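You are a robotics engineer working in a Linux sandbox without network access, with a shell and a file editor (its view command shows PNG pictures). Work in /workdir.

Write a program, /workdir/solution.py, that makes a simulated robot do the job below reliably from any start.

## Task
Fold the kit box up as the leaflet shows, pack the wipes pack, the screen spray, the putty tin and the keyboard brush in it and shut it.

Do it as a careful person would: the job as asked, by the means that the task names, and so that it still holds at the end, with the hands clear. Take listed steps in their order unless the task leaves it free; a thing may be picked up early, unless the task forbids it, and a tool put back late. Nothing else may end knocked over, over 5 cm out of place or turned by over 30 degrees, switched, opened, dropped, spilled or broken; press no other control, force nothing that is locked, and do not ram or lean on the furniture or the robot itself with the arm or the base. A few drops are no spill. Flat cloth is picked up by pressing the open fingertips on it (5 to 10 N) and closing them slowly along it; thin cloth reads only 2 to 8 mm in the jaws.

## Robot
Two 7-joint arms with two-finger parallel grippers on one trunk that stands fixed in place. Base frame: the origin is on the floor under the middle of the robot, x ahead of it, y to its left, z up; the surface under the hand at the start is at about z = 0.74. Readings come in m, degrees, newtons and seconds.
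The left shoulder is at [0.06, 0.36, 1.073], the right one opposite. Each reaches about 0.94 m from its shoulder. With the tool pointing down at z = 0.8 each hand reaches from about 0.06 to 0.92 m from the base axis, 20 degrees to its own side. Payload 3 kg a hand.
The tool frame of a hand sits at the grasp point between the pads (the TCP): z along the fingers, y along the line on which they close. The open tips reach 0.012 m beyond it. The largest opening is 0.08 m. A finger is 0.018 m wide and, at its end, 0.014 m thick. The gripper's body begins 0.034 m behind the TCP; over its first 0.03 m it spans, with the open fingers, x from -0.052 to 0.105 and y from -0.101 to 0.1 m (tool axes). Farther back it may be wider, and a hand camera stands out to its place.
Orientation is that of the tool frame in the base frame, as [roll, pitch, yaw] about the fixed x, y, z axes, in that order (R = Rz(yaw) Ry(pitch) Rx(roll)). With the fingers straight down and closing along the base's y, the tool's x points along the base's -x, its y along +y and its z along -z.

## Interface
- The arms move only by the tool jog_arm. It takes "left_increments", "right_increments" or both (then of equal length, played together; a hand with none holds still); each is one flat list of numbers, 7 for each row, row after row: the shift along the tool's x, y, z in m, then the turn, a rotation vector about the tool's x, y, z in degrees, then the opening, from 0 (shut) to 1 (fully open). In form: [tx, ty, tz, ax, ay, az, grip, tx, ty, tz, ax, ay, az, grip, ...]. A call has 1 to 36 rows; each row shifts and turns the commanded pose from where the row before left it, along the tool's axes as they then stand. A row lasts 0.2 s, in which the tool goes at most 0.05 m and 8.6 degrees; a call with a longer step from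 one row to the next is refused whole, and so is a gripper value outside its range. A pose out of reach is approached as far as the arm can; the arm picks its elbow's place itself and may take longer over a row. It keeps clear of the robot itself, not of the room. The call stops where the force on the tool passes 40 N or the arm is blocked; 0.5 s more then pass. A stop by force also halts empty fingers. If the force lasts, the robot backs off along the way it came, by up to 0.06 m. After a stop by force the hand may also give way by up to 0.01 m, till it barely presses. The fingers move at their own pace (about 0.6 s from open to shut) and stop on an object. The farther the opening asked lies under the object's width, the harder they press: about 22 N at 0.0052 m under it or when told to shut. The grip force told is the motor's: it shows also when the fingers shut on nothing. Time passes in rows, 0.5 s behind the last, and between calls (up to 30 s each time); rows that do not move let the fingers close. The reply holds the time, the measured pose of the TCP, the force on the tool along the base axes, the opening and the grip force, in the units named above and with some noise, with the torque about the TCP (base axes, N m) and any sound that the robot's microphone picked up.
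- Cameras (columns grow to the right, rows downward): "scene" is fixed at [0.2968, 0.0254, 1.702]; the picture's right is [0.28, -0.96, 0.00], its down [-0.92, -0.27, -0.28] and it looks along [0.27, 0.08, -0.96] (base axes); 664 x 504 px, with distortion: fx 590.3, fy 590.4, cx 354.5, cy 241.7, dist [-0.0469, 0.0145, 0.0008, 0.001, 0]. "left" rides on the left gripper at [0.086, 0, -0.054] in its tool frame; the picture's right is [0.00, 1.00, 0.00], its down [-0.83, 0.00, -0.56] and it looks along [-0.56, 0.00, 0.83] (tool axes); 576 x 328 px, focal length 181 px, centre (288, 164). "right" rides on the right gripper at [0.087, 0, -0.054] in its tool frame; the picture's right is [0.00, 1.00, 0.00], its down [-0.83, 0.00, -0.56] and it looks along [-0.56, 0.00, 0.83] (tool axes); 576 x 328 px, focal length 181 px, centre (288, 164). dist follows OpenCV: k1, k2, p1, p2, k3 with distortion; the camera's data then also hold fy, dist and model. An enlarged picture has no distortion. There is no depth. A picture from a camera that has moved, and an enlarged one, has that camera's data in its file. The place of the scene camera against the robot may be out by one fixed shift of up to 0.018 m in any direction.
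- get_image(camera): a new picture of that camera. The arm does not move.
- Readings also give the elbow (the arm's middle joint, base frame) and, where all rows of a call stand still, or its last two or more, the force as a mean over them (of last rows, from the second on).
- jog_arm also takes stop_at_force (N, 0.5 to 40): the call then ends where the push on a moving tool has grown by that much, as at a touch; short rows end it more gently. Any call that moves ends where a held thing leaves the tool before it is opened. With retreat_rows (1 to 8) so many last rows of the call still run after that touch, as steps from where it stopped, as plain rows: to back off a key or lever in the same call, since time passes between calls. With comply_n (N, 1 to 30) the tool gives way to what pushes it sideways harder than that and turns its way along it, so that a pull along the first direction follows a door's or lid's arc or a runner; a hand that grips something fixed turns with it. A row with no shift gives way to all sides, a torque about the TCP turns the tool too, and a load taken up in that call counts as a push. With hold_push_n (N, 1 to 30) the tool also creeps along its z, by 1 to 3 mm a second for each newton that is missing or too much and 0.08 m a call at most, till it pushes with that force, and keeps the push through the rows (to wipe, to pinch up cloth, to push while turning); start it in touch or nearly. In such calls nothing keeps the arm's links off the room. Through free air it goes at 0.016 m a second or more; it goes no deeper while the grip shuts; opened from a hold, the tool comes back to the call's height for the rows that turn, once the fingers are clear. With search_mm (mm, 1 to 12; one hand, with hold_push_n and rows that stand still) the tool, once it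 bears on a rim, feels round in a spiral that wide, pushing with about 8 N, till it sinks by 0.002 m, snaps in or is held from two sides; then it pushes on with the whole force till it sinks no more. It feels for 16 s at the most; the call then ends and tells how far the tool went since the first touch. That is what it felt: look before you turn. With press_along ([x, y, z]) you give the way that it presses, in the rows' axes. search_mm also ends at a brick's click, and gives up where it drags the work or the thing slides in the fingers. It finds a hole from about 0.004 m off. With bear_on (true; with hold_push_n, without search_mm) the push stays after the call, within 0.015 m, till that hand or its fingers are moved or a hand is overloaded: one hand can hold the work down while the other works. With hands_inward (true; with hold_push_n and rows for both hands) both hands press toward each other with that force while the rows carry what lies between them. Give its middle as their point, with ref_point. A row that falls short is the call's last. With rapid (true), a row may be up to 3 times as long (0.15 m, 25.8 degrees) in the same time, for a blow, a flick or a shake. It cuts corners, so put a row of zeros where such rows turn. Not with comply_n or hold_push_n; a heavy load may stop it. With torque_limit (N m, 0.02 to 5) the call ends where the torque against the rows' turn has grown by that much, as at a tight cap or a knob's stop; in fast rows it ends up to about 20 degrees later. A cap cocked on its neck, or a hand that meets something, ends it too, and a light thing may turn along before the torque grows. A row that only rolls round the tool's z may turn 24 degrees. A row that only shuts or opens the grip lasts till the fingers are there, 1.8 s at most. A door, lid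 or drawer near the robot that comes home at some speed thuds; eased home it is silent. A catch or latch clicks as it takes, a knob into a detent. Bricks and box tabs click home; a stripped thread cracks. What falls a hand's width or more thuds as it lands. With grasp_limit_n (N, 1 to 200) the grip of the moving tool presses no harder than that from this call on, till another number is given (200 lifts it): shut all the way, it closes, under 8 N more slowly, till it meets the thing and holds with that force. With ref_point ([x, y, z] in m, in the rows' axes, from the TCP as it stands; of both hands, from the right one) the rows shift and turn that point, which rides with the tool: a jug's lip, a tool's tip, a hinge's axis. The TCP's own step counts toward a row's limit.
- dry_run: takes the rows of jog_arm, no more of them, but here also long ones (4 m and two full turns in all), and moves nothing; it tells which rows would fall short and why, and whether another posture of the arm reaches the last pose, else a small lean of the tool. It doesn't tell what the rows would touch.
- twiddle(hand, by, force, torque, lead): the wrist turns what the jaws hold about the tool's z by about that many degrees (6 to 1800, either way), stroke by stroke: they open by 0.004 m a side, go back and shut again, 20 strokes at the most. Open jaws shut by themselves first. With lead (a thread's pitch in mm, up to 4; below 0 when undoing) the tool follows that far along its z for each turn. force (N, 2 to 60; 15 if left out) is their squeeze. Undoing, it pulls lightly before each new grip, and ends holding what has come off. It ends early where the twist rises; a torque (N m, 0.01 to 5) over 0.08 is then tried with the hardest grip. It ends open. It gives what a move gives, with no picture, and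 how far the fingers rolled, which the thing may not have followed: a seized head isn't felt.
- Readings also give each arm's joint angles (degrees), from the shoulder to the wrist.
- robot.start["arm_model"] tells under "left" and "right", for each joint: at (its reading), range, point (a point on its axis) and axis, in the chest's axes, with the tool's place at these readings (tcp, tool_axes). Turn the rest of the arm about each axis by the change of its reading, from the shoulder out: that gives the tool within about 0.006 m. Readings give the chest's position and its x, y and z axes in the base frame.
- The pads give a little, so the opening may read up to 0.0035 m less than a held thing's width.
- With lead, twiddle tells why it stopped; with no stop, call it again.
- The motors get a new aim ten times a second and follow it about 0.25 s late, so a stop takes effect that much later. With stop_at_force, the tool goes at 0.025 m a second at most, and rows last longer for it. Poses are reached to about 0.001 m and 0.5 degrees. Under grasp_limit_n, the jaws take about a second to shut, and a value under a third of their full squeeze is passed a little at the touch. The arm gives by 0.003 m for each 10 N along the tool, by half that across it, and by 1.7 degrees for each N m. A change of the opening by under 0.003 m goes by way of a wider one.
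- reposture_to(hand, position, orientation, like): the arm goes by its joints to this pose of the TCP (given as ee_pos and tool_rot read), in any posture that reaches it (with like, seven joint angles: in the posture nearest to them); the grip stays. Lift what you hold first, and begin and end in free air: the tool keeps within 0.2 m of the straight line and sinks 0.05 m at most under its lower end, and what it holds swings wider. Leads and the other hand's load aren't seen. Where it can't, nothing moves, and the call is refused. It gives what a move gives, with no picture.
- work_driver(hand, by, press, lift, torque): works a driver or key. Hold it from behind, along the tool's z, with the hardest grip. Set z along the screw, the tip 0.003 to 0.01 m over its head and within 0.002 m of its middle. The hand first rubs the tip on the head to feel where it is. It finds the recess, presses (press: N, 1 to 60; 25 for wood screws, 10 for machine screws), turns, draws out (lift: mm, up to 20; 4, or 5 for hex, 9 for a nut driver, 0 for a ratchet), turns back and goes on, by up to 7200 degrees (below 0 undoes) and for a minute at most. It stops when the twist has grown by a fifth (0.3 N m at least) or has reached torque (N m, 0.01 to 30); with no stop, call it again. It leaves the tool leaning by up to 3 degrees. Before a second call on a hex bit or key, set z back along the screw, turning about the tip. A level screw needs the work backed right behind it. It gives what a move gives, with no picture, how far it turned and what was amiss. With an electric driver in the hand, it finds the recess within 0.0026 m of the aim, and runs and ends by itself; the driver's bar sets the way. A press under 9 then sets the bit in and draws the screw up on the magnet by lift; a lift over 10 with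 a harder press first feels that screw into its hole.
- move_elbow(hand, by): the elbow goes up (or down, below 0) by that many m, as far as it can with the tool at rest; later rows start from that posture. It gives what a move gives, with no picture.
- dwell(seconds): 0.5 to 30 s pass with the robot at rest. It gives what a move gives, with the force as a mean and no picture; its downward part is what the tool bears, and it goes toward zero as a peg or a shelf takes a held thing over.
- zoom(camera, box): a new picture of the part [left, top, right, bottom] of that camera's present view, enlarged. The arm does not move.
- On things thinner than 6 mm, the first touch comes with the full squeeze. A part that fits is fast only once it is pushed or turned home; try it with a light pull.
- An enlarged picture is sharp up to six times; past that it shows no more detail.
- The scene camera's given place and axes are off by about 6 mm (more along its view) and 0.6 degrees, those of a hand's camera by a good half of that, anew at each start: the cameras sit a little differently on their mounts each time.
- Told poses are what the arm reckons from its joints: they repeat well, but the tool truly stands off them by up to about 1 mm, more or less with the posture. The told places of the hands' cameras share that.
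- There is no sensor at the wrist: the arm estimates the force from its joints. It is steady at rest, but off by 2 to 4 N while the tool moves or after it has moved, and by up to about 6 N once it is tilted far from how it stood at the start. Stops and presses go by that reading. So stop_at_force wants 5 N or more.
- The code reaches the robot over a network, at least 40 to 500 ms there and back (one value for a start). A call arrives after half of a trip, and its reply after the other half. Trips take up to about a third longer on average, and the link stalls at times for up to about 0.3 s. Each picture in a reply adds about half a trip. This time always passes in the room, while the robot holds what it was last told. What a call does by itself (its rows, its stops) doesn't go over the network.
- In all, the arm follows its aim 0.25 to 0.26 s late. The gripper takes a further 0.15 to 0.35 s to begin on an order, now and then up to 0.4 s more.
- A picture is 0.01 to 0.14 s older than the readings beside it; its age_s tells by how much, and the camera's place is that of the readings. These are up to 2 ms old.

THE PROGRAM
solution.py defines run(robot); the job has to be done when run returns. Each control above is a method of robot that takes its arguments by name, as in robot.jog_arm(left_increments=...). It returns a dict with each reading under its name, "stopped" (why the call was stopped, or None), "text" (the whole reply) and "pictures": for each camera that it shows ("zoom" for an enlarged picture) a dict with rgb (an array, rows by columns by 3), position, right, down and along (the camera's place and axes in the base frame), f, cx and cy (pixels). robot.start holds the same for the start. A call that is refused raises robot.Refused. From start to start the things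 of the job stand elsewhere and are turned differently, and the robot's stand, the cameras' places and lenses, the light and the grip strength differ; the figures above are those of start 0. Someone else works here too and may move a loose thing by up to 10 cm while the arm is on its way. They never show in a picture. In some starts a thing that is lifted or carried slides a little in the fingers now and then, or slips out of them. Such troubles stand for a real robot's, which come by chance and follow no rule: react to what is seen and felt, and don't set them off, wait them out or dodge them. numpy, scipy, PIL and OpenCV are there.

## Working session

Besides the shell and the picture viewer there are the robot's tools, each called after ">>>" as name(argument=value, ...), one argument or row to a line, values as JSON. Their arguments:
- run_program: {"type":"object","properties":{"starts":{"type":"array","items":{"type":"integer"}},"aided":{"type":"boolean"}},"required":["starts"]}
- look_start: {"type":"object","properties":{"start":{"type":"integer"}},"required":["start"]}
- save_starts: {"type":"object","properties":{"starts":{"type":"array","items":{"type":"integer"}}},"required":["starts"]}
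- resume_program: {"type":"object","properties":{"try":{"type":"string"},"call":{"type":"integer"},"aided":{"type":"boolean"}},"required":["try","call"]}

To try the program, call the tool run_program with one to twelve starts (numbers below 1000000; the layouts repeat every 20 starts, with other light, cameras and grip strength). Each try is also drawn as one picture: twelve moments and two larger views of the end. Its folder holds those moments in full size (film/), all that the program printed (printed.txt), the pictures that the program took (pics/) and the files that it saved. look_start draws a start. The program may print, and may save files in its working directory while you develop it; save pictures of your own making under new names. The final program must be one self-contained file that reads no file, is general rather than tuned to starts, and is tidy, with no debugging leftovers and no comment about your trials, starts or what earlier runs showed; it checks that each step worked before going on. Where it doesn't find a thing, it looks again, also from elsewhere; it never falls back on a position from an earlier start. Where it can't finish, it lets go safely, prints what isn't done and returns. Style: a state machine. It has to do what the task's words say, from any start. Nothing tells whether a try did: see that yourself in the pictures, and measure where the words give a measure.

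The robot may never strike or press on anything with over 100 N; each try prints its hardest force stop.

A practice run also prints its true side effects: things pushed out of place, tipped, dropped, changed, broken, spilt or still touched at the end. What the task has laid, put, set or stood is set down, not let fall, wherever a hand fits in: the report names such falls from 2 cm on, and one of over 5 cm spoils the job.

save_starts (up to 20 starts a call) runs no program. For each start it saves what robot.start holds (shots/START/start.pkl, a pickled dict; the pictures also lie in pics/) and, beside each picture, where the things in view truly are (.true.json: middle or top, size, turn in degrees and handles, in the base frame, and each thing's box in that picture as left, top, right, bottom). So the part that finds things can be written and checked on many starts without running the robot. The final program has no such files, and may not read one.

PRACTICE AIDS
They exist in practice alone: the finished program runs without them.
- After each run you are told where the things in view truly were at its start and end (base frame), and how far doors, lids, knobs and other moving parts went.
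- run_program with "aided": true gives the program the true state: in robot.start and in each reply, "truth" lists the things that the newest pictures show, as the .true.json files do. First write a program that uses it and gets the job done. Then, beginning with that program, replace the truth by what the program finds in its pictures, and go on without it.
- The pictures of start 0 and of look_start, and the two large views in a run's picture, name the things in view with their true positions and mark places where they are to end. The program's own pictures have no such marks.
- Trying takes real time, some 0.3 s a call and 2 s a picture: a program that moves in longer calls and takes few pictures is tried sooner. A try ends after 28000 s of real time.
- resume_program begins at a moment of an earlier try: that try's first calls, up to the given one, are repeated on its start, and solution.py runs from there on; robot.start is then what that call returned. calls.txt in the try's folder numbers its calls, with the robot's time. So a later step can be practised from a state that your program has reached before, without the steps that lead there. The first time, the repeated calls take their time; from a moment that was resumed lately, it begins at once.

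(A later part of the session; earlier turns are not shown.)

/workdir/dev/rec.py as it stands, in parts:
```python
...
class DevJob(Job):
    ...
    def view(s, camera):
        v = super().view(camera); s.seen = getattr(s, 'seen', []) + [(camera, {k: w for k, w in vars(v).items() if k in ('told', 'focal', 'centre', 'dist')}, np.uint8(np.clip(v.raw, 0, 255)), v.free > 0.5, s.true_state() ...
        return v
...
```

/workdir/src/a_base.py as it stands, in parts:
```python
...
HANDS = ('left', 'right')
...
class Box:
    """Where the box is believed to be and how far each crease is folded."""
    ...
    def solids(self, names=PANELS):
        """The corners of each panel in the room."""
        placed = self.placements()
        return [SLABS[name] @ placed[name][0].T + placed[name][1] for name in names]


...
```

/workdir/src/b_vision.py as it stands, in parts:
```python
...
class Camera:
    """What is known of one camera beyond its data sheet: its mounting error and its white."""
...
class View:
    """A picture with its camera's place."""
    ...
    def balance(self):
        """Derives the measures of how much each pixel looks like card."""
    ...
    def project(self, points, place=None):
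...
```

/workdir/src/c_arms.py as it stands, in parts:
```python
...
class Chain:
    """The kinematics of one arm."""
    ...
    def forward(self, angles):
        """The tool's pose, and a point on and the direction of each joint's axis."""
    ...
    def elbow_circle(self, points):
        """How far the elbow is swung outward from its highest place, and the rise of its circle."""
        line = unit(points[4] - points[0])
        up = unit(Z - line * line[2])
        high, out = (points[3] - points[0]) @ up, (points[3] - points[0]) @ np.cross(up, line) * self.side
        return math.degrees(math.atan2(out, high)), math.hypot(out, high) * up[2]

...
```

View /workdir/start0/pics/000_scene.png

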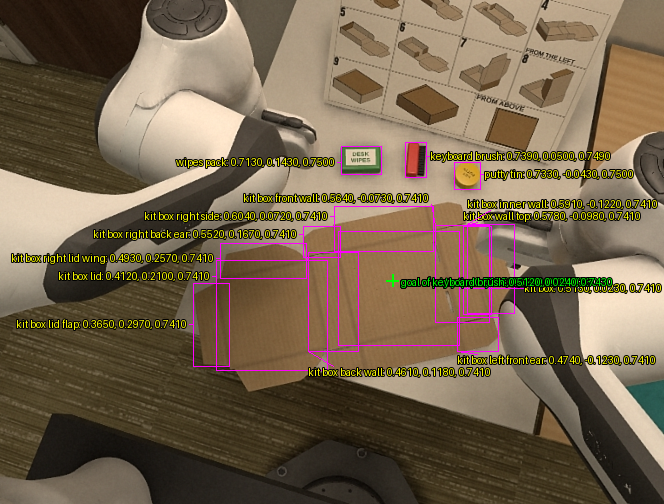

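```bash
cd /workdir && for f in e10 e11 e12; do echo "--- $f"; cat dev/$f.py; done; ls runs | tr '\n' ' '
```

```text
--- e10
def run(robot):
    b = resumed(robot)
    b.zoom_at(b.P(0, -100, 20), 0.10); b.box()
    T0 = Rz(90) @ DOWN; TOE = (-8.6, 0, 12)
    def toe(y, z, beta=0): return at(b, (0, y, z), Rx(beta) @ T0, TOE, 0)
    b.go(right=[toe(-195, 100), toe(-193, 4)], settle=2)
    press(b, 'right', 4); z0 = b.B(b.pose('right')[0])[2] - 12 + 0.2
    b.go(right=toe(-191, z0), step=0.002, settle=2)
    def arc(a, r=102 - 6): return toe(-84 - r * cs(a)[0], z0 + r * cs(a)[1], min(a, 30) / 3)
    b.go(right=arc(0), step=0.002, settle=1); b.log('push')
    b.go(right=[arc(a) for a in (4, 8, 14, 20, 30, 40, 50)], step=0.012, settle=1); b.log('a50')
    b.go(right=[arc(a) for a in (40, 30, 25)] + [arc(22, 112)], step=0.012, settle=1); b.log('rel')
    def face(a, drop=22, r=102):
        y, z = -84 - r * cs(a)[0], r * cs(a)[1]
        return toe(y + 4 + drop * 0.18, max(6, z - drop), 10)
    b.go(right=[toe(-190, 8, 10)] + [face(a) for a in (15, 25, 35, 45, 55, 65, 75)], step=0.012, settle=1); b.log('a75')
    def roll(a, d=33): return toe(-81 + d * cs(a)[1] - 3 * cs(a)[0], 51 + d * cs(a)[0] + 3 * cs(a)[1] + 4 * min(1, max(0, a) / 90), 15)
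    b.go(right=[roll(a) for a in (-10, 10, 30)], step=0.008, settle=1); b.log('r30')
    b.go(right=[roll(a) for a in (45, 60)], step=0.008, settle=1); b.log('r60')
    b.go(right=[roll(a, 36) for a in (75, 90, 100)], step=0.008, settle=1); b.log('r100')
    b.zoom_at(b.P(0, -80, 30), 0.10); robot.get_image(camera='right')
    b.go(left=[shift(b, 'left', (0, 0, 12)), shift(b, 'left', (0, 30, 100)), shift(b, 'left', (0, 120, 130))], step=0.03, settle=1); b.log('Loff')
    b.go(right=[at(b, (0, -50, 50), Rz(90 * (1 - k)) @ DOWN) for k in (0.1, 0.5, 1)], settle=1); b.log('spun')
    def straddle(yB, z, w): return at(b, (0, yB - w / 2, z), DOWN, w=w)
    b.go(right=[straddle(-50, 50, w) for w in (0, 10, 20, 30, 40, 44)], step=0.005, settle=2); b.log('open')
    b.go(right=[straddle(-50, 30, 44)], step=0.005, settle=1); b.log('z30')
    b.go(right=[straddle(-52, 12, 40)], step=0.005, settle=1); b.log('z12')
    b.go(right=[at(b, (0, -86 + max(w, 10) / 2, 12), DOWN, w=w) for w in (34, 28, 22, 16, 10, 0, 0)], step=0.005, settle=3); b.log('shut')
    b.go(right=[(None, None, 0.4)], settle=3); b.go(right=shift(b, 'right', (0, -20, 120)), settle=1); b.log('off')
    b.zoom_at(b.P(0, -80, 30), 0.10); robot.get_image(camera='right'); b.go(right=[(None, None)]); b.log('end')
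--- e11
def run(robot):
    b = resumed(robot)
    T0 = Rz(90) @ DOWN; TOE = (-8.6, 0, 12)
    def toe(y, z, beta=0): return at(b, (0, y, z), Rx(beta) @ T0, TOE, 0)
    def chain(a, T, d):
        return np.array([-84 - 49.2 * cs(a)[0] - d * cs(T)[0] - 1.5 * cs(T)[1], 1.5 + 49.2 * cs(a)[1] + d * cs(T)[1] - 1.5 * cs(T)[0]])
    def face(a, T, beta=-18, drop=14):
        e = chain(a, T, 52.5) + drop * np.array([cs(beta)[1], -cs(beta)[0]])
        return toe(e[0] + 2.5, e[1], beta)
    b.go(right=[toe(-200, 40, -18), toe(-195, 18, -18)], settle=1)
    b.go(right=[face(*p) for p in ((14, 21), (20, 35), (24, 50), (26, 65))], step=0.01, settle=1); b.log('T65')
    b.go(right=[face(*p) for p in ((26, 80), (26, 95), (26, 108))], step=0.01, settle=1); b.log('T108')
    def on(a, T, beta): e = chain(a, T, 38.5); return toe(e[0] + 2 * cs(T)[1], e[1] + 1.5 * cs(T)[0], beta)
    b.go(right=[on(45, 118, -10), on(60, 130, 0)], step=0.01, settle=1); b.log('60,130')
    b.go(right=[on(72, 146, 10), on(80, 162, 10)], step=0.008, settle=1); b.log('80,162')
    b.go(left=[shift(b, 'left', (0, 0, 12)), shift(b, 'left', (0, 30, 100)), shift(b, 'left', (0, 120, 130))], step=0.03, settle=1); b.log('Loff')
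    b.go(right=[on(85, 178, 0)], step=0.006, settle=1); b.log('85,178')
    b.go(right=[on(86, 192, 0)], step=0.006, settle=1); b.log('86,192')
    robot.get_image(camera='right')
--- e12
def run(robot):
    b = resumed(robot)
    b.take(robot.dwell(seconds=1)); b.log('wait')
    b.go(right=shift(b, 'right', (0, 0, 3)), step=0.003, settle=3); b.log('ease')
    p = b.B(b.pose('right')[0])
    b.go(right=[at(b, (0, -54, 52), Rz(90 * (1 - k)) @ DOWN) for k in (0.1, 0.5, 1)], settle=1); b.log('spun')
    def straddle(yB, z, w): return at(b, (0, yB - w / 2, z), DOWN, w=w)
    b.go(right=[straddle(-54, 52, w) for w in (10, 20, 30, 40, 44)], step=0.005, settle=2); b.log('open')
    b.go(right=[straddle(-54, 42, 44)], step=0.003, settle=1); b.log('z42')
    b.go(right=[straddle(-54, 28, 44)], step=0.004, settle=1); b.log('z28')
    b.go(right=[straddle(-54, 14, 40)], step=0.005, settle=1); b.log('z14')
    b.go(right=[at(b, (0, -88 + max(w, 10) / 2, 14), DOWN, w=w) for w in (30, 24, 18, 12, 0, 0)], step=0.005, settle=3); b.log('shut')
    b.go(right=[(None, None, 0.4)], settle=3); b.log('opened'); b.go(right=shift(b, 'right', (0, 0, 100)), settle=1); b.log('off')
    robot.get_image(camera='right')
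002_start1 003_start1 004_start1 005_start1 006_start1 007_start1 008_start1 009_start1 010_start1 011_start1 012_start1 013_start1 014_start1 015_start1 016_start1 017_start1 018_start1 019_start1 020_start1 021_start1 022_start1 023_start1 024_start1 025_start1 026_start1 027_start1 028_start1 029_start1 030_start1 031_start1 032_start1 033_start1 034_start1 035_start11 036_start1 037_start1 038_start1 039_start1 040_start11 041_start1 042_start1 043_start1 044_start1 045_start1 046_start1 047_start1 048_start1 049_start1 050_start1 051_start1 052_start1 053_start1 054_start1 055_start1 056_start1 057_start0 057_start12 057_start3 057_start5 058_start0 058_start12 
```

```bash
cd /workdir && for f in e6 e7 e8 e9; do echo "--- $f"; cat dev/$f.py; done; for r in 009 010 011 012; do echo "## $r"; cut -c1-200 runs/${r}_start1/printed.txt | head -30; done
```

```text
--- e6
def run(robot):
    b = Bot(robot); b.scene = robot.start['pictures']['scene']; b.box()
    b.zoom_at(b.P(0, 0, 0), 0.14)
    Y = 15
    RH = Ry(20) @ DOWN
    b.go(left=[at(b, (-138, 60, 150), DOWN, (-8.6, 0, 12), 60), at(b, (-134, Y, 4), DOWN, (-8.6, 0, 12))],
         right=[at(b, (100, -20, 150), RH, (-8.6, 0, 12), 80), at(b, (103, Y, 6), RH, (-8.6, 0, 12))], settle=2)
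    press(b, 'left', 4); z0 = b.B(b.pose('left')[0])[2] - 12 + 0.2
    b.go(left=at(b, (-132, Y, z0), DOWN, (-8.6, 0, 12)), step=0.002, settle=2)
    press(b, 'right', 18); b.box()
    pre = 7
    def arc(a): return at(b, (78.8 - (207 - pre) * cs(a)[0], Y, z0 + (207 - pre) * cs(a)[1]), Ry(-min(a,30) / 3) @ DOWN, (-8.6, 0, 12))
    b.go(left=arc(0), step=0.002, settle=2)
    b.go(left=[arc(a) for a in (3, 6, 10, 15, 20, 25, 30, 35, 40, 45, 50)], step=0.02, settle=1); b.log('a50')
    b.go(left=[arc(a) for a in (45, 40, 35, 30)], step=0.01, settle=1); b.log('a30')
    b.go(right=[shift(b, 'right', (0, 0, 10)), shift(b, 'right', (8, 0, 30)), shift(b, 'right', (20, 0, 60))], step=0.005, settle=1); b.log('off')
    b.go(left=[at(b, (-150, Y, 60), DOWN, (-8.6, 0, 12))], step=0.01, settle=1); b.log('free')
    b.take(robot.dwell(seconds=10)); b.log('10s'); b.box()
    # near wall pinned by L, far edge lifted by R
    th = b.now['kit box right side']['now']
    ex, ez = 157.6 + 49.5 * cs(th)[0], 49.5 * cs(th)[1]; L = math.hypot(ex, ez); a0 = math.degrees(math.atan2(ez, ex))
    b.go(left=[at(b, (-98, Y, 30), DOWN, w=80), at(b, (-98, Y, 6), DOWN)], right=[at(b, (ex - 70, Y, 60), Ry(10) @ DOWN, (8.6, 0, 12), 60), at(b, (ex - 72, Y, 4), Ry(10) @ DOWN, (8.6, 0, 12))], settle=2)
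    press(b, 'left', 18); b.log('down'); b.box()
    def arc2(a, pre=5):
        return at(b, (-78.8 + (L - pre) * cs(a + a0)[0], Y, 4 - ez + (L - pre) * cs(a + a0)[1]), Ry(10) @ DOWN, (8.6, 0, 12))
    b.go(right=arc2(0), step=0.002, settle=2); b.log('push')
    b.go(right=[arc2(a) for a in (3, 6, 10, 15, 20)], step=0.02, settle=1); b.log('a20')
    b.go(right=[arc2(a, 8) for a in (25, 30, 35, 40, 45)], step=0.02, settle=1); b.log('a45'); joints(b)
    b.take(robot.dwell(seconds=5)); b.log('5s')
    b.go(right=[arc2(a, 8) for a in (40, 35, 30, 25)], step=0.01, settle=1); b.log('a25')
    b.go(left=[shift(b, 'left', (0, 0, 10)), shift(b, 'left', (-8, 0, 30)), shift(b, 'left', (-20, 0, 60))], step=0.005, settle=1); b.log('off')
    b.go(right=[at(b, (150, Y, 60), Ry(10) @ DOWN, (8.6, 0, 12))], step=0.01, settle=1); b.log('free')
--- e7
def run(robot):
    b = Bot(robot); b.box()
    Y = 0; beta = 10
    def toe(sg, x, z): return at(b, (sg * x, Y, z), Ry(sg * beta) @ DOWN, (sg * 8.6, 0, 12), 60)
    def xz(th):
        c, s = cs(th)
        ex, ez = 78.8 + 49.5 * c + 1.5 * s, 1.5 + 49.5 * s - 1.5 * c
        z = ez - 15
        if th < 90 - beta: return ex - 15 * math.tan(math.radians(beta)), z
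        z = 34
        return 78.8 + 1.5 / s + (z - 1.5) * c / s, z
    def sq(ths, pre, **kw):
        b.go(left=[toe(-1, xz(t)[0] - pre, xz(t)[1]) for t in ths], right=[toe(1, xz(t)[0] - pre, xz(t)[1]) for t in ths], settle=2, **kw)
    b.go(left=[toe(-1, 140, 60), toe(-1, 135, 3)], right=[toe(1, 140, 60), toe(1, 135, 3)], settle=2); b.log('ready')
    sq([20], 4, step=0.003); b.log('20')
    sq([25, 30, 35, 40], 4, step=0.005); b.log('40')
    sq([45, 50, 55, 60], 4, step=0.005); b.log('60')
    sq([70, 80, 90], 4, step=0.005); b.log('90'); joints(b)
    sq([70, 50], -3, step=0.01); b.log('rel')
    sq([60, 70, 80, 90, 100, 110], 4, step=0.01); b.log('110')
    sq([90, 70, 60], -3, step=0.01); b.log('rel')
    sq([60, 70, 80, 90, 100, 110], 4, step=0.01); b.log('110')
    for i in range(3): b.take(robot.dwell(seconds=5 * 2 ** i)); b.log('hold')
    sq([90, 70, 60], -3, step=0.01); b.log('rel')
    for i in range(2): b.take(robot.dwell(seconds=15)); b.log('wait')
--- e8
def run(robot):
    b = Bot(robot); b.box()
    L0, R0 = b.cmd['left'], b.cmd['right']
    dx = b.Rb @ np.array([0.001, 0, 0]); dz = np.array([0, 0, 0.001])
    def rel(tag):
        b.go(right=(R0[0] + 45 * dx - 5 * dz, None), step=0.008, settle=2); b.log(tag)
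    def fold(k=2):
        b.go(left=(L0[0] + 2 * dx, None), right=(R0[0] - k * dx, None), step=0.008, settle=2); b.log('fold')
    b.log('start'); fold(); rel('rel')
    for i in range(2): fold(); rel('rel')
    fold()
    for i in range(4): robot.dwell(seconds=30)
    rel('120s'); fold(10)
    for i in range(8): robot.dwell(seconds=30)
    rel('240s')
    for i in range(3): b.take(robot.dwell(seconds=30))
    b.log('90 s later')
--- e9
def run(robot):
    b = Bot(robot); b.box()
    Y = 0
    def toe(sg, x, z, beta=10): return at(b, (sg * x, Y, z), Ry(sg * beta) @ frame([0, 0, -1], x=[sg, 0, 0]), (-8.6, 0, 12), 70)
    def xz(th):
        c, s = cs(th)
        ex, ez = 78.8 + 49.5 * c + 1.5 * s, 1.5 + 49.5 * s - 1.5 * c
        if th <= 80:
            z = max(4.5, min(ez - 13, 32)); return ex - (ez - z) * math.tan(math.radians(10)), z
        return 78.8 + 1.5 / s + 30.5 * c / s, 32
    def way(sg, ths, pre): return [toe(sg, xz(t)[0] - pre, xz(t)[1], 10 + max(0, t - 90) / 4) for t in ths]
    def sq(ths, pre, **kw): b.go(left=way(-1, ths, pre), right=way(1, ths, pre), **kw)
    b.go(right=[at(b, (150, 0, 120), Rz(-90 * k) @ DOWN) for k in (0, -1, -2)], turn=20, rapid=True)
    b.go(left=[toe(-1, 140, 60), toe(-1, 132, 4.5)], right=[toe(1, 140, 60), toe(1, 132, 4.5)], settle=1)
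    sq([20, 30, 40, 50, 60, 70, 80], 4, step=0.005); b.log('80')
    sq([95, 110], 3, step=0.005); b.log('110')
    sq([125], 3, step=0.005); b.log('125')
    sq([135], 2, step=0.005); b.log('135'); joints(b)
    b.take(robot.dwell(seconds=4))
    sq([120, 100, 80, 55], -3, step=0.01, settle=1); b.log('rel')
    b.box()
    TR = Rx(15) @ Rz(90) @ DOWN
    b.go(left=[at(b, (-130, 30, 130), DOWN, w=80), at(b, (0, 100, 100), DOWN), at(b, (0, 100, 6), DOWN)], right=[at(b, (130, -50, 130), Rz(180) @ DOWN, w=0), at(b, (120, -170, 100), TR)], settle=1)
    press(b, 'left', 15); b.log('held'); b.box()
    for sg, name in ((1, 'right'), (-1, 'left')):
        ths = b.truth[f'kit box {name} side']['now']
        def ear(ph, extra=0, z=25):
            c, s = cs(ph); off = 17 * abs(c) + 8.6 * abs(s) + 1.5 + extra
            return at(b, (sg * (78.8 + 30 * cs(ths)[0] - 36 * s + off * c), -80.7 - 36 * c - off * s, z), TR)
        b.go(right=[ear(-10, 12, 90), ear(-10, 12)], settle=1)
        b.go(right=[ear(p) for p in (0, 20, 40, 60, 80)], step=0.015, settle=1); b.log('e80')
        b.go(right=[ear(p) for p in (100, 120, 140)], step=0.015, settle=1); b.log('e140'); joints(b)
        b.go(right=[ear(p) for p in (120, 100, 80, 60, 45)] + [ear(45, 10, 90)], step=0.02, settle=1); b.log('rel')
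    robot.get_image(camera='right'); robot.get_image(camera='left')
## 009
ready t=8 | L [-143.    10.5   15.1] F[-0.4 -0.4 -0.6] w0 | R [142.7 -10.1  14.8] F[ 0.  -0.3  0.3] w0 |  box[0. 0. 1.] yaw-6 tilt0
[26.7, 27.0, 9.1, 140.5, -17.4, 13.6, 46.0] [15.0, 63.7, 22.2, 69.8, -26.0, 51.4, -131.7]
near t=14 | L [-139.    10.2   12.3] F[-1.2 -2.3 -0.3] w0 | R [138.6 -10.   12.3] F[-0.6 -0.2  1.4] w0 |  box[0. 0. 1.] yaw-6 tilt0
135 t=16 | L [-136.     9.8   12.3] F[-4.9 -1.2  1. ] w0 | R [137.2 -10.8  12.7] F[4.1 0.3 0.7] w0 |  box[1.  0.1 2. ] yaw-6 tilt0
133 t=18 | L [-136.    10.1   12.3] F[-8.8 -0.2  2.7] w0 | R [136.6 -11.2  14.2] F[ 9.9 -0.4  0.2] w0 |  box[0. 0. 3.] yaw-6 tilt0
a5 t=19 | L [-136.1   10.6   14.9] F[-10.1  -0.5  -0.9] w0 | R [136.8 -11.3  17.6] F[ 9.  -0.8  0.3] w0 | bw=-1 box[0. 0. 5.] yaw-7 tilt1
a10 t=21 | L [-136.5   10.6   17.7] F[-11.3  -0.5  -0.9] w0 | R [136.2 -11.8  21. ] F[ 9.9 -0.3 -0.6] w0 | bw=-1 box[0. 0. 9.] yaw-7 tilt1
a15 t=23 | L [-136.     9.7   21.4] F[-13.    0.2  -0.7] w0 | R [136.3 -12.3  26.2] F[11.8 -0.1  0. ] w0 | bw=-1 box[ 0.1 -1.  13. ] yaw-7 tilt1
a20 t=24 | L [-135.6   10.4   25.1] F[-15.1  -0.8  -1.6] w0 | R [136.8 -12.2  29.8] F[14.6 -0.7  0.3] w0 | bw=-1 box[ 1.   0.1 17. ] yaw-7 tilt1
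a30 t=26 | L [-135.3   10.7   31.1] F[-21.5   1.   -0.5] w0 | R [136.5 -14.   38.6] F[21.8 -2.7  1.2] w0 | bw=-1 box[ 1.1 -0.9 24. ] yaw-7 tilt2
## 010
[27.7, 24.3, 3.6, 145.9, -8.7, 10.3, -146.3] [14.2, 40.9, 18.6, 115.4, 52.6, 15.0, -107.3]
ready t=8 | L [-143.3   65.2   15.6] F[-0.7 -0.2  2.1] w0 | R [ 25.2 -69.9  20.8] F[ 0.   0.5 -0.6] w80 |  box[0. 0. 1.] yaw-6 tilt0
up t=16 | L [-138.9   65.2   12.7] F[-0.1 -0.6  1. ] w0 | R [ 25.9 -70.2  17.5] F[-7.6 -2.7 24.7] w80 |  box[1.  0.1 1. ] yaw-6 tilt0
press t=18 | L [-133.6   65.7   12.2] F[-8.4  0.9  2.5] w0 | R [ 27.3 -70.   17.5] F[-2.4 -1.  24.1] w80 |  box[2.  0.2 1. ] yaw-6 tilt0
a4 t=20 | L [-134.1   66.    13.7] F[-7.2  0.7  0.7] w0 | R [ 28.1 -70.1  17.5] F[-1.  -0.8 23.6] w80 | ls=3 box[3.9 1.4 1. ] yaw-7 tilt0
a8 t=22 | L [-134.4   65.8   14.8] F[-5.6  0.7 -1.5] w0 | R [ 28.6 -70.1  17.5] F[-0.5  0.  25.3] w80 | ls=5 box[4.9 1.5 1. ] yaw-7 tilt0
a12 t=24 | L [-132.7   65.5   15.9] F[-0.4 -1.3 -0.7] w0 | R [ 28.8 -70.2  17.3] F[-0.   0.2 25.9] w80 |  box[4.9 1.5 1. ] yaw-7 tilt0
a16 t=26 | L [-132.5   65.4   17. ] F[-0.1 -1.8 -0.5] w0 | R [ 28.8 -70.2  17.3] F[-0.1 -0.1 25.7] w80 |  box[4.9 1.5 1. ] yaw-7 tilt0
a22 t=28 | L [-132.    64.5   18.4] F[-1.1 -1.1 -1.9] w0 | R [ 28.8 -70.1  17.3] F[ 0.2 -0.2 25.8] w80 |  box[4.9 1.5 1. ] yaw-7 tilt0
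a30 t=30 | L [-128.2   64.2   23.7] F[-1.3 -0.7 -1.7] w0 | R [ 28.8 -70.1  17.3] F[ 0.3 -0.2 25.8] w80 |  box[4.9 1.5 1. ] yaw-7 tilt0
## 011
[28.9, 24.8, 4.1, 144.9, -9.5, 10.4, -144.1] [13.9, 40.3, 19.5, 116.9, 54.2, 13.9, -108.5]
ready t=8 | L [-143.6   50.5   15.5] F[-0.6 -0.9  1.2] w0 | R [ 15.5 -70.7  20.5] F[-0.1  0.6 -0.7] w80 |  box[0. 0. 1.] yaw-6 tilt0
up t=16 | L [-139.    50.3   12.3] F[ 1.2 -0.1  0.1] w0 | R [ 15.8 -70.3  17.4] F[-7.1 -2.6 30.4] w80 |  box[1.  0.1 1. ] yaw-6 tilt0
pry t=23 | L [-124.5   52.3   24. ] F[-13.5   4.8  -2.9] w0 | R [ 22.5 -71.4  17.4] F[ 6.5 -0.7 30.3] w79 | ls=19 box[11.1 -0.8  1. ] yaw-9 tilt0
   ! ['left hand out of reach, approached as far as the arm can: row 2 (row 2: joint 6 at its end (1 is at the shoulder); short by 0.002 m and 5.0 degrees)']
in t=24 | L [-120.6   48.1   24.4] F[-1.5 -1.2 -1.6] w0 | R [ 22.5 -71.3  17.4] F[ 6.  -0.9 31.4] w79 | ls=3 box[11.1 -0.8  1. ] yaw-9 tilt0
in t=26 | L [-108.5   48.7   24. ] F[-0.9 -0.7 -0.7] w0 | R [ 22.4 -71.4  17.4] F[ 6.2 -0.8 31.1] w79 | ls=3 box[11.1 -0.8  1. ] yaw-9 tilt0
   ! ['left hand out of reach, approached as far as the arm can: row 5 (row 5: joint 6 at its end (1 is at the shoulder); short by 0.005 m and 0.0 degrees)']
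low t=28 | L [-126.1   49.1   23.7] F[ 0.9 -0.4 -0.7] w0 | R [ 22.3 -71.3  17.4] F[ 6.4 -1.3 31.5] w79 | ls=3 box[11.1 -0.8  1. ] yaw-9 tilt0
## 012
[28.9, 24.8, 4.1, 144.8, -9.2, 10.5, -144.3] [14.2, 40.9, 18.5, 115.4, 52.6, 15.0, -107.3]
ready t=8 | L [-143.4   49.7   16. ] F[-0.7 -0.2  2. ] w0 | R [ 25.2 -69.9  21. ] F[-0.2  0.8 -0.4] w80 |  box[0. 0. 1.] yaw-6 tilt0
up t=16 | L [-138.3   49.9   12.5] F[ 0.9  0.4 -0.2] w0 | R [ 25.9 -70.3  17.4] F[-8.8 -3.2 29.4] w80 |  box[1.  0.1 1. ] yaw-6 tilt0
   ! ['stopped in row 3 (right hand): the force on the tool passed its limit at 40 N (the readings are from after the stop); the commanded pose is now the measured one']
pry t=18 | L [-133.3   50.7   12.5] F[0.2 1.3 0.1] w0 | R [ 27.3 -70.5  17.9] F[0.7 0.3 1.6] w80 |  box[3.  0.3 1. ] yaw-7 tilt0
```

```bash
cd /workdir && python3 - <<'E'
import pickle,numpy as np
np.set_printoptions(precision=1,suppress=True,linewidth=200)
r=pickle.load(open('runs/058_start0/rec.pkl','rb'))
for i,(n,kw,rep) in enumerate(r['calls']):
    T={t['name'][8:]:t['now'] for t in rep.get('truth') or [] if 'now' in t and abs(t['now'])>0.5}
    if 'left_ee_pos' in rep: print(i+1,n,round(rep['t'],1),np.array(rep['left_ee_pos'])*1000,rep['left_ft_force'],np.array(rep['right_ee_pos'])*1000,rep['right_ft_force'],T)
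E
```

```text
2 reposture_to 5.2 [415.1 201.  932. ] [0.7, 0.7, -0.7] [ 509.7 -145.7 1043.3] [0.4, 2.0, 0.3] {}
3 reposture_to 8.1 [414.9 200.7 932. ] [1.3, 0.9, 0.2] [548.2 -46.4 932.5] [0.0, 2.1, 0.1] {}
6 jog_arm 11.6 [387.8 185.5 932. ] [0.8, 1.0, 0.5] [520.8 -59.7 932. ] [1.4, 1.1, -0.4] {}
9 jog_arm 15.9 [587.7  90.2 823.5] [0.1, 2.4, 0.2] [398.7 -70.6 823. ] [0.8, 2.1, 0.4] {}
10 move_elbow 17.4 [587.6  90.1 823.5] [-0.8, 2.5, -2.6] [398.8 -70.7 822.4] [0.5, 0.4, -1.6] {}
13 jog_arm 19.7 [587.5  90.2 823.5] [1.4, 1.6, 0.3] [398.1 -69.5 755. ] [1.2, 1.7, -0.4] {}
14 jog_arm 20.9 [587.5  90.2 823.5] [0.3, 1.4, 0.9] [398.  -69.6 753.4] [1.0, 1.2, 0.3] {}
15 jog_arm 21.9 [587.5  90.2 823.5] [0.8, 1.4, -0.7] [398.  -69.5 752.2] [-0.1, 1.1, 2.7] {}
16 jog_arm 22.9 [587.5  90.2 823.5] [0.7, 2.0, -1.9] [399.  -69.2 753.4] [0.2, 1.3, 0.2] {}
17 jog_arm 24.7 [585.8  89.8 758.2] [0.8, 0.7, -0.2] [399.1 -69.  753.3] [1.2, 0.0, -0.8] {}
18 jog_arm 26.1 [586.3  89.6 756.9] [-3.1, 3.8, 8.9] [398.9 -69.  753.5] [0.8, 1.0, -1.4] {}
19 jog_arm 27.4 [586.6  89.4 756.7] [-5.2, 3.2, 16.8] [398.7 -69.  753.5] [-0.1, 1.8, -1.1] {}
20 jog_arm 29.2 [588.5  90.1 756.9] [-0.7, 2.5, 14.8] [407.4 -65.1 752.7] [-6.7, -4.8, 0.9] {}
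21 jog_arm 33.2 [590.3  91.1 756.9] [5.6, 3.9, 15.5] [475.3 -28.4 901.2] [0.2, 1.2, -1.7] {'right side': 3.4, 'back wall': 0.6, 'left side': 10.5, 'right lid wing': 1.6}
22 jog_arm 36.2 [590.2  91.  756.9] [4.2, 5.4, 15.7] [400.8 -67.7 820. ] [1.6, 0.5, -0.3] {'right side': 3.4, 'left side': 10.5, 'back wall': 0.6, 'right lid wing': 1.6}
23 jog_arm 38.8 [588.   91.  767.6] [1.1, 0.5, -0.6] [401.3 -67.9 819.9] [0.2, 0.5, -0.3] {'right side': 8.5, 'left side': 10.5, 'right lid wing': 1.4}
24 jog_arm 39.8 [588.9  91.2 821.8] [0.1, 0.1, -0.7] [401.6 -67.9 819.7] [0.7, -0.3, -1.3] {'right side': 8.5, 'left side': 10.5, 'right lid wing': 1.4}
25 jog_arm 41.2 [624.5 115.1 821.2] [1.5, -0.9, -1.5] [435.6 -45.2 824.2] [1.1, 0.5, -0.4] {'left side': 10.5, 'right side': 8.5}
26 move_elbow 42.4 [624.9 115.3 820.8] [1.0, 1.3, -0.3] [435.6 -44.8 824.3] [-0.5, 0.9, -0.3] {'left side': 10.5, 'right side': 8.5}
```

```bash
cd /workdir && cat tmp/v1.py && cat tmp/t8.py && cat tmp/mont.py
```

```text
import pickle, sys, time
exec(open('/workdir/src/a_base.py').read() + open('/workdir/src/b_vision.py').read())
np.set_printoptions(precision=2, suppress=True, linewidth=200)
def draw(view, box, reach=3, k=2):
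    im = cv2.resize(np.clip(view.rgb[..., ::-1] * (0.6 + 0.4 * view.free[..., None]), 0, 255).astype('u1'), None, fx=k, fy=k, interpolation=cv2.INTER_CUBIC)
    for c in box.solids():
        uv = (view.project(c) + 0.5) * k - 0.5
        cv2.polylines(im, [cv2.convexHull(np.int32(np.clip(uv, -4000, 4000) * 8))], True, (255, 255, 0), 1, cv2.LINE_AA, 3)
    return im
if __name__ == '__main__':
  res = {}
  for s in (0, 5, 3):
    D = pickle.load(open(f'runs/057_start{s}/survey.pkl', 'rb')); S = D['shots']; t = D['truth']['kit box']
    cams = dict(scene=Camera(12, 0.6), left=Camera(2.5, 0.3), right=Camera(2.5, 0.3))
    V = [View(x['pic'], cams[x['tag']]) for x in S[:5]]
    t0 = time.time(); box = search_box(V[0], None); print(s, t['centre'], t['yaw'], 'coarse', box.x, box.y, box.yaw, box.hand, time.time() - t0)
    P = dict(x=30, y=30, yaw=5)
    f = fit_box(V[:1], box, P); 
    f = fit_box(V[1:], f.box, P, (25, 12)); 
    f = fit_box(V[1:], f.box, P, (12, 6, 3, 2.5), [cams['left'], cams['right']]); print('  calib', vec(f.box.x, f.box.y, f.box.yaw) - pickle.load(open('tmp/truth.pkl', 'rb'))['poses'][s], f[1:], cams['left'].mount, cams['right'].mount, time.time() - t0)
    print([c.white for c in cams.values()])
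    box = f.box; placed = box.placements()
    for v in V[1:]:
        for n, m in v.edge_matches(box, 3).items():
            if not len(m.points): continue
            r = (m.targets - (v.project(m.points @ placed[n][0].T + placed[n][1]) * m.normals).sum(1)) / m.scales
            for p, e in zip(m.points, r):
                o = PANELS[n].outline; k = min(range(len(o)), key=lambda i: abs(np.linalg.norm(p[:2] - o[i]) + np.linalg.norm(p[:2] - o[(i + 1) % len(o)]) - np.linalg.norm(o[i] - o[(i + 1) % len(o)])))
                res.setdefault((n.replace('far ', '').replace('near ', ''), k), []).append((np.linalg.norm(p[:2] - o[k]) / np.linalg.norm(o[k] - o[(k + 1) % len(o)]), e))
  for k, v in sorted(res.items()):
    v = np.array(v); a = np.polyfit(v[:, 0], v[:, 1], 1) if np.ptp(v[:, 0]) > 0.2 else [0, np.median(v[:, 1])]
    print(k, len(v), f'{a[1]:.2f} {a[0] + a[1]:.2f} sd {v[:, 1].std():.2f}', end=' | ')
  cv2.imwrite('tmp/a.png', np.vstack([draw(V[2], box, k=2), np.hstack([np.uint8(127 + 127 * v.card)[..., None].repeat(3, 2) for v in (V[1], V[4])])]))
import sys; sys.path.insert(0, 'tmp')
from t5 import *
import t2
def segs(h, q, side=-1):
    p, R, P = fk(h, q); A = axes(h, q); W = P[4]; f = A[4] * np.sign(A[4] @ (P[3] - W)); s = A[5] * side; x, y, z = R.T
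    T = lambda *v: p + R @ np.array(v) / 1000
    return dict(fore=(W + f * 0.36, W + f * 0.24, 0.06), strut=(W + f * 0.2 + s * 0.075, W + s * 0.09, 0.035), j6=(W - s * 0.02, W + s * 0.08, 0.05),
                wrist=(W, p - z * 0.207, 0.048), flange=(p - z * 0.24, p - z * 0.12, 0.046),
                bar=(T(0, 75, -64), T(0, -75, -64), 0.031), cam=(T(88, 0, -56), T(50, 0, -80), 0.019), block=(T(-41, 0, -50), T(-41, 0, -80), 0.016), fing=(T(0, 0, 0), T(0, 0, -40), 0.012))
t2.segs = segs
BOX = [(513,23,28),(563,41,-6),(528,44,30),(422,-13,18),(556,-33,25),(416,-25,-18),(437,152,-19),(516,-40,22),(433,-17,15),(545,-61,32),(390,-70,12),(533,-30,18),(458,-203,19),(544,-60,17),(475,51,24),(556,-95,22),(497,20,6),(511,-153,10),(449,-73,22),(475,-47,25)]
if __name__ == '__main__':
  for i, box in enumerate(BOX):
    out = f'{i:2d} {box}'
    for far, nr, s in (('right', 'left', 1), ('left', 'right', -1)):
        res = []
        for pf, pn in ((((100, -25 * s, 3), Ry(20) @ DOWN, TOE), ((-55, 30 * s, 160), Ry(-20) @ DOWN, TOE)),
                       (((55, -30 * s, 160), Ry(20) @ DOWN, (8.6, 0, 12)), ((-98, 25 * s, 3), Ry(-15) @ DOWN, (0, 0, 12))),
                       (((128, -15 * s, 4), Ry(10) @ DOWN, (8.6, 0, 12)), ((-128, 15 * s, 4), Ry(-10) @ DOWN, TOE)),
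                       (((50, -15 * s, 32), Ry(25) @ DOWN, (8.6, 0, 12)), ((-50, 15 * s, 32), Ry(-25) @ DOWN, TOE))):
            q = {far: iks(far, *W(box, *pf), 50), nr: iks(nr, *W(box, *pn), 50)}
            d = t2.near(q['left'][0], q['right'][0], 1)[0]
            res.append(f"{d[0]:4d}{d[1][:2]}{d[2][:2]}" + ('!' if max(q['left'][1], q['right'][1]) > 1 else ' '))
        out += f' | far={far[0]} ' + ''.join(res)
    print(out)
import sys
from PIL import Image, ImageDraw
def mont(files, out, cols=3, scale=1.0):
    ims=[Image.open(f).convert('RGB') for f in files]
    w=int(max(i.width for i in ims)*scale); h=int(max(i.height for i in ims)*scale)
    rows=(len(ims)+cols-1)//cols
    W=Image.new('RGB',(cols*(w+2),rows*(h+2)))
    for k,(im,f) in enumerate(zip(ims,files)):
        im=im.resize((int(im.width*scale),int(im.height*scale)),Image.LANCZOS)
        ImageDraw.Draw(im).text((3,3),f.split('/')[-1][:-4],fill=(0,255,255))
        W.paste(im,((k%cols)*(w+2),(k//cols)*(h+2)))
    W.save(out)
if __name__=='__main__':
    mont(sys.argv[4:], sys.argv[1], int(sys.argv[2]), float(sys.argv[3]))
```

```bash
cd /workdir && cat > tmp/lk.py <<'E'
"""lk.py RUN look_index [redo]: draws the stored looks"""
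import pickle, sys, time, glob
exec(''.join(open(f).read() for f in sorted(glob.glob('/workdir/src/*.py'))))
np.set_printoptions(precision=1, suppress=True, linewidth=200)
def draw(view, box, k=2, matches=True, crop=True):
    im = cv2.resize(np.clip(view.rgb[..., ::-1] * (0.6 + 0.4 * view.free[..., None]), 0, 255).astype('u1'), None, fx=k, fy=k, interpolation=cv2.INTER_CUBIC)
    for c in box.solids():
        uv = (view.project(c) + 0.5) * k - 0.5
        cv2.polylines(im, [cv2.convexHull(np.int32(np.clip(uv, -4000, 4000) * 8))], True, (255, 255, 0), 1, cv2.LINE_AA, 3)
    return im
def mkbox(b): return Box(b['x'], b['y'], b['yaw'], b['hand'], b['folds'])
def views_of(L):
    out = []
    for name, geo, raw, free, T in L['seen']:
        cam = Camera(1, 1); vars(cam).update(L['cams'][name])
        v = View.__new__(View); vars(v).update(geo); v.camera = cam; v.raw = raw.astype(np.float32); v.shape = raw.shape[:2]; v.free = free.astype(np.float32); v.balance(); v.name = name; out.append(v)
    return out
def truth_of(L):
    T = {}
    for x in L['seen']: T.update(x[4] or {})
    return T
def load(run): return pickle.load(open(f'/workdir/runs/{run}/rec.pkl', 'rb'))
if __name__ == '__main__':
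    R = load(sys.argv[1]); L = [l for l in R['looks'] if l['n'] == int(sys.argv[2])][0]
    k = float(sys.argv[3]) if len(sys.argv) > 3 else 1.7
    cv2.imwrite('/workdir/tmp/a.png', np.vstack([draw(v, mkbox(L['after']), k) for v in views_of(L)]))
E
python3 tmp/lk.py 058_start0 12 2
```

```text
(no output)
```

View /workdir/tmp/a.png

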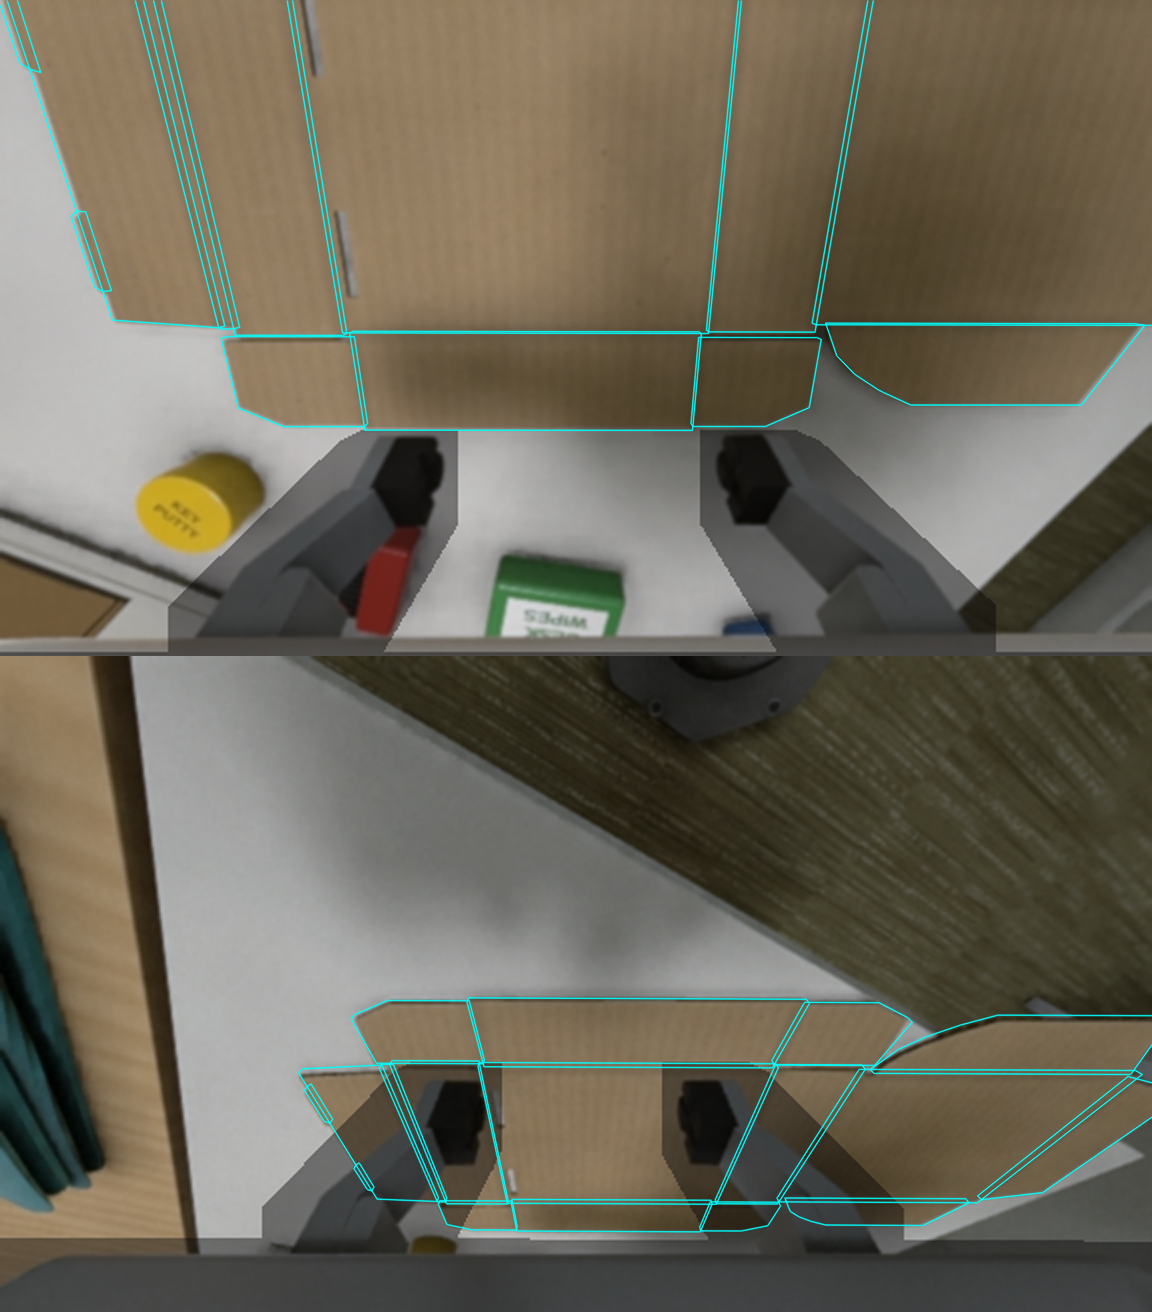

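```bash
cd /workdir && cat > tmp/sw.py <<'E'
exec(open('/workdir/tmp/lk.py').read().split("if __name__")[0])
R = load(sys.argv[1]); a, b = (int(sys.argv[2]), int(sys.argv[3])) if len(sys.argv) > 3 else (0, 9999)
ch = {h: Chain(h, R['start']) for h in HANDS}
for i, (n, kw, rep) in enumerate(R['calls']):
    if 'left_ee_pos' in rep and a <= i + 1 <= b:
        print(i + 1, n[:6], max(len(kw.get(h + '_increments', [])) for h in HANDS) // 7, *[(round(ch[h].elbow_circle(ch[h].forward(rep[h + '_joint angles'])[1])[0]), [round(q) for q in rep[h + '_joint angles']]) for h in HANDS])
print(ch['left'].limits, ch['right'].limits)
E
python3 tmp/sw.py 058_start0; python3 tmp/sw.py 058_start12
```

```text
2 repost 0 (49, [-82, 50, 103, 152, -59, 60, 4]) (-1, [20, -7, 6, 131, 1, 56, 25])
3 repost 0 (49, [-82, 50, 103, 152, -59, 60, 4]) (49, [-35, 50, 78, 116, -56, 65, -50])
6 jog_ar 12 (32, [-92, 34, 114, 157, -44, 48, 88]) (30, [-35, 32, 71, 124, -40, 52, 32])
9 jog_ar 10 (45, [-28, 57, 58, 105, -36, 59, 73]) (24, [-26, 28, 59, 144, -51, 31, 48])
10 move_e 0 (45, [-28, 56, 58, 105, -36, 59, 74]) (50, [-41, 52, 74, 141, -74, 52, 60])
13 jog_ar 5 (45, [-28, 56, 58, 105, -36, 59, 74]) (50, [-33, 57, 62, 137, -84, 48, 65])
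14 jog_ar 3 (45, [-28, 56, 58, 105, -36, 59, 74]) (50, [-32, 57, 62, 137, -84, 48, 65])
15 jog_ar 2 (45, [-28, 56, 58, 105, -36, 59, 74]) (50, [-32, 57, 61, 137, -84, 48, 65])
16 jog_ar 2 (45, [-28, 56, 58, 105, -36, 59, 74]) (50, [-32, 57, 62, 137, -84, 48, 65])
17 jog_ar 5 (46, [-25, 62, 53, 103, -40, 54, 74]) (50, [-32, 57, 62, 137, -84, 48, 65])
18 jog_ar 4 (46, [-24, 62, 52, 103, -40, 54, 74]) (50, [-32, 57, 62, 137, -84, 48, 65])
19 jog_ar 3 (46, [-24, 62, 52, 103, -40, 54, 74]) (50, [-32, 57, 62, 137, -84, 48, 65])
20 jog_ar 6 (46, [-24, 62, 52, 103, -40, 54, 74]) (50, [-32, 58, 61, 135, -83, 48, 64])
21 jog_ar 17 (46, [-24, 62, 52, 103, -40, 54, 74]) (48, [-40, 49, 80, 132, -71, 52, 57])
22 jog_ar 11 (46, [-24, 62, 52, 103, -40, 54, 74]) (47, [-41, 50, 72, 143, -82, 46, 66])
23 jog_ar 10 (45, [-25, 61, 53, 103, -39, 55, 73]) (48, [-41, 50, 72, 143, -82, 46, 66])
24 jog_ar 2 (45, [-28, 57, 58, 105, -36, 59, 73]) (48, [-41, 50, 72, 143, -82, 46, 66])
25 jog_ar 4 (36, [-24, 49, 51, 109, -51, 49, 83]) (45, [-38, 49, 69, 140, -100, 40, 79])
26 move_e 0 (51, [-32, 60, 63, 107, -65, 59, 89]) (45, [-38, 49, 69, 140, -100, 40, 79])
[[-164.  -99. -164.    6. -164.  -33. -209.]
 [ 164.   99.  164.  174.  164.  179.  119.]] [[-164.  -99. -164.    6. -164.  -33. -209.]
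 [ 164.   99.  164.  174.  164.  179.  119.]]
2 repost 0 (0, [-8, -8, 0, 132, 0, 56, -8]) (47, [-40, 47, 89, 135, -57, 60, 15])
3 repost 0 (49, [-84, 49, 97, 144, -59, 61, -55]) (47, [-40, 47, 89, 135, -57, 60, 16])
6 jog_ar 12 (32, [-98, 33, 107, 152, -44, 48, 26]) (26, [-39, 26, 89, 140, -37, 46, 97])
9 jog_ar 10 (10, [-106, 10, 110, 174, -44, 14, 29]) (50, [6, 68, 55, 77, -36, 68, 77])
10 move_e 0 (10, [-106, 10, 110, 174, -45, 14, 29]) (50, [6, 68, 55, 77, -36, 68, 77])
13 jog_ar 5 (8, [-103, 8, 107, 174, -42, 12, 27]) (50, [6, 68, 55, 77, -36, 68, 77])
[[-164.  -99. -164.    6. -164.  -33. -209.]
 [ 164.   99.  164.  174.  164.  179.  119.]] [[-164.  -99. -164.    6. -164.  -33. -209.]
 [ 164.   99.  164.  174.  164.  179.  119.]]
```

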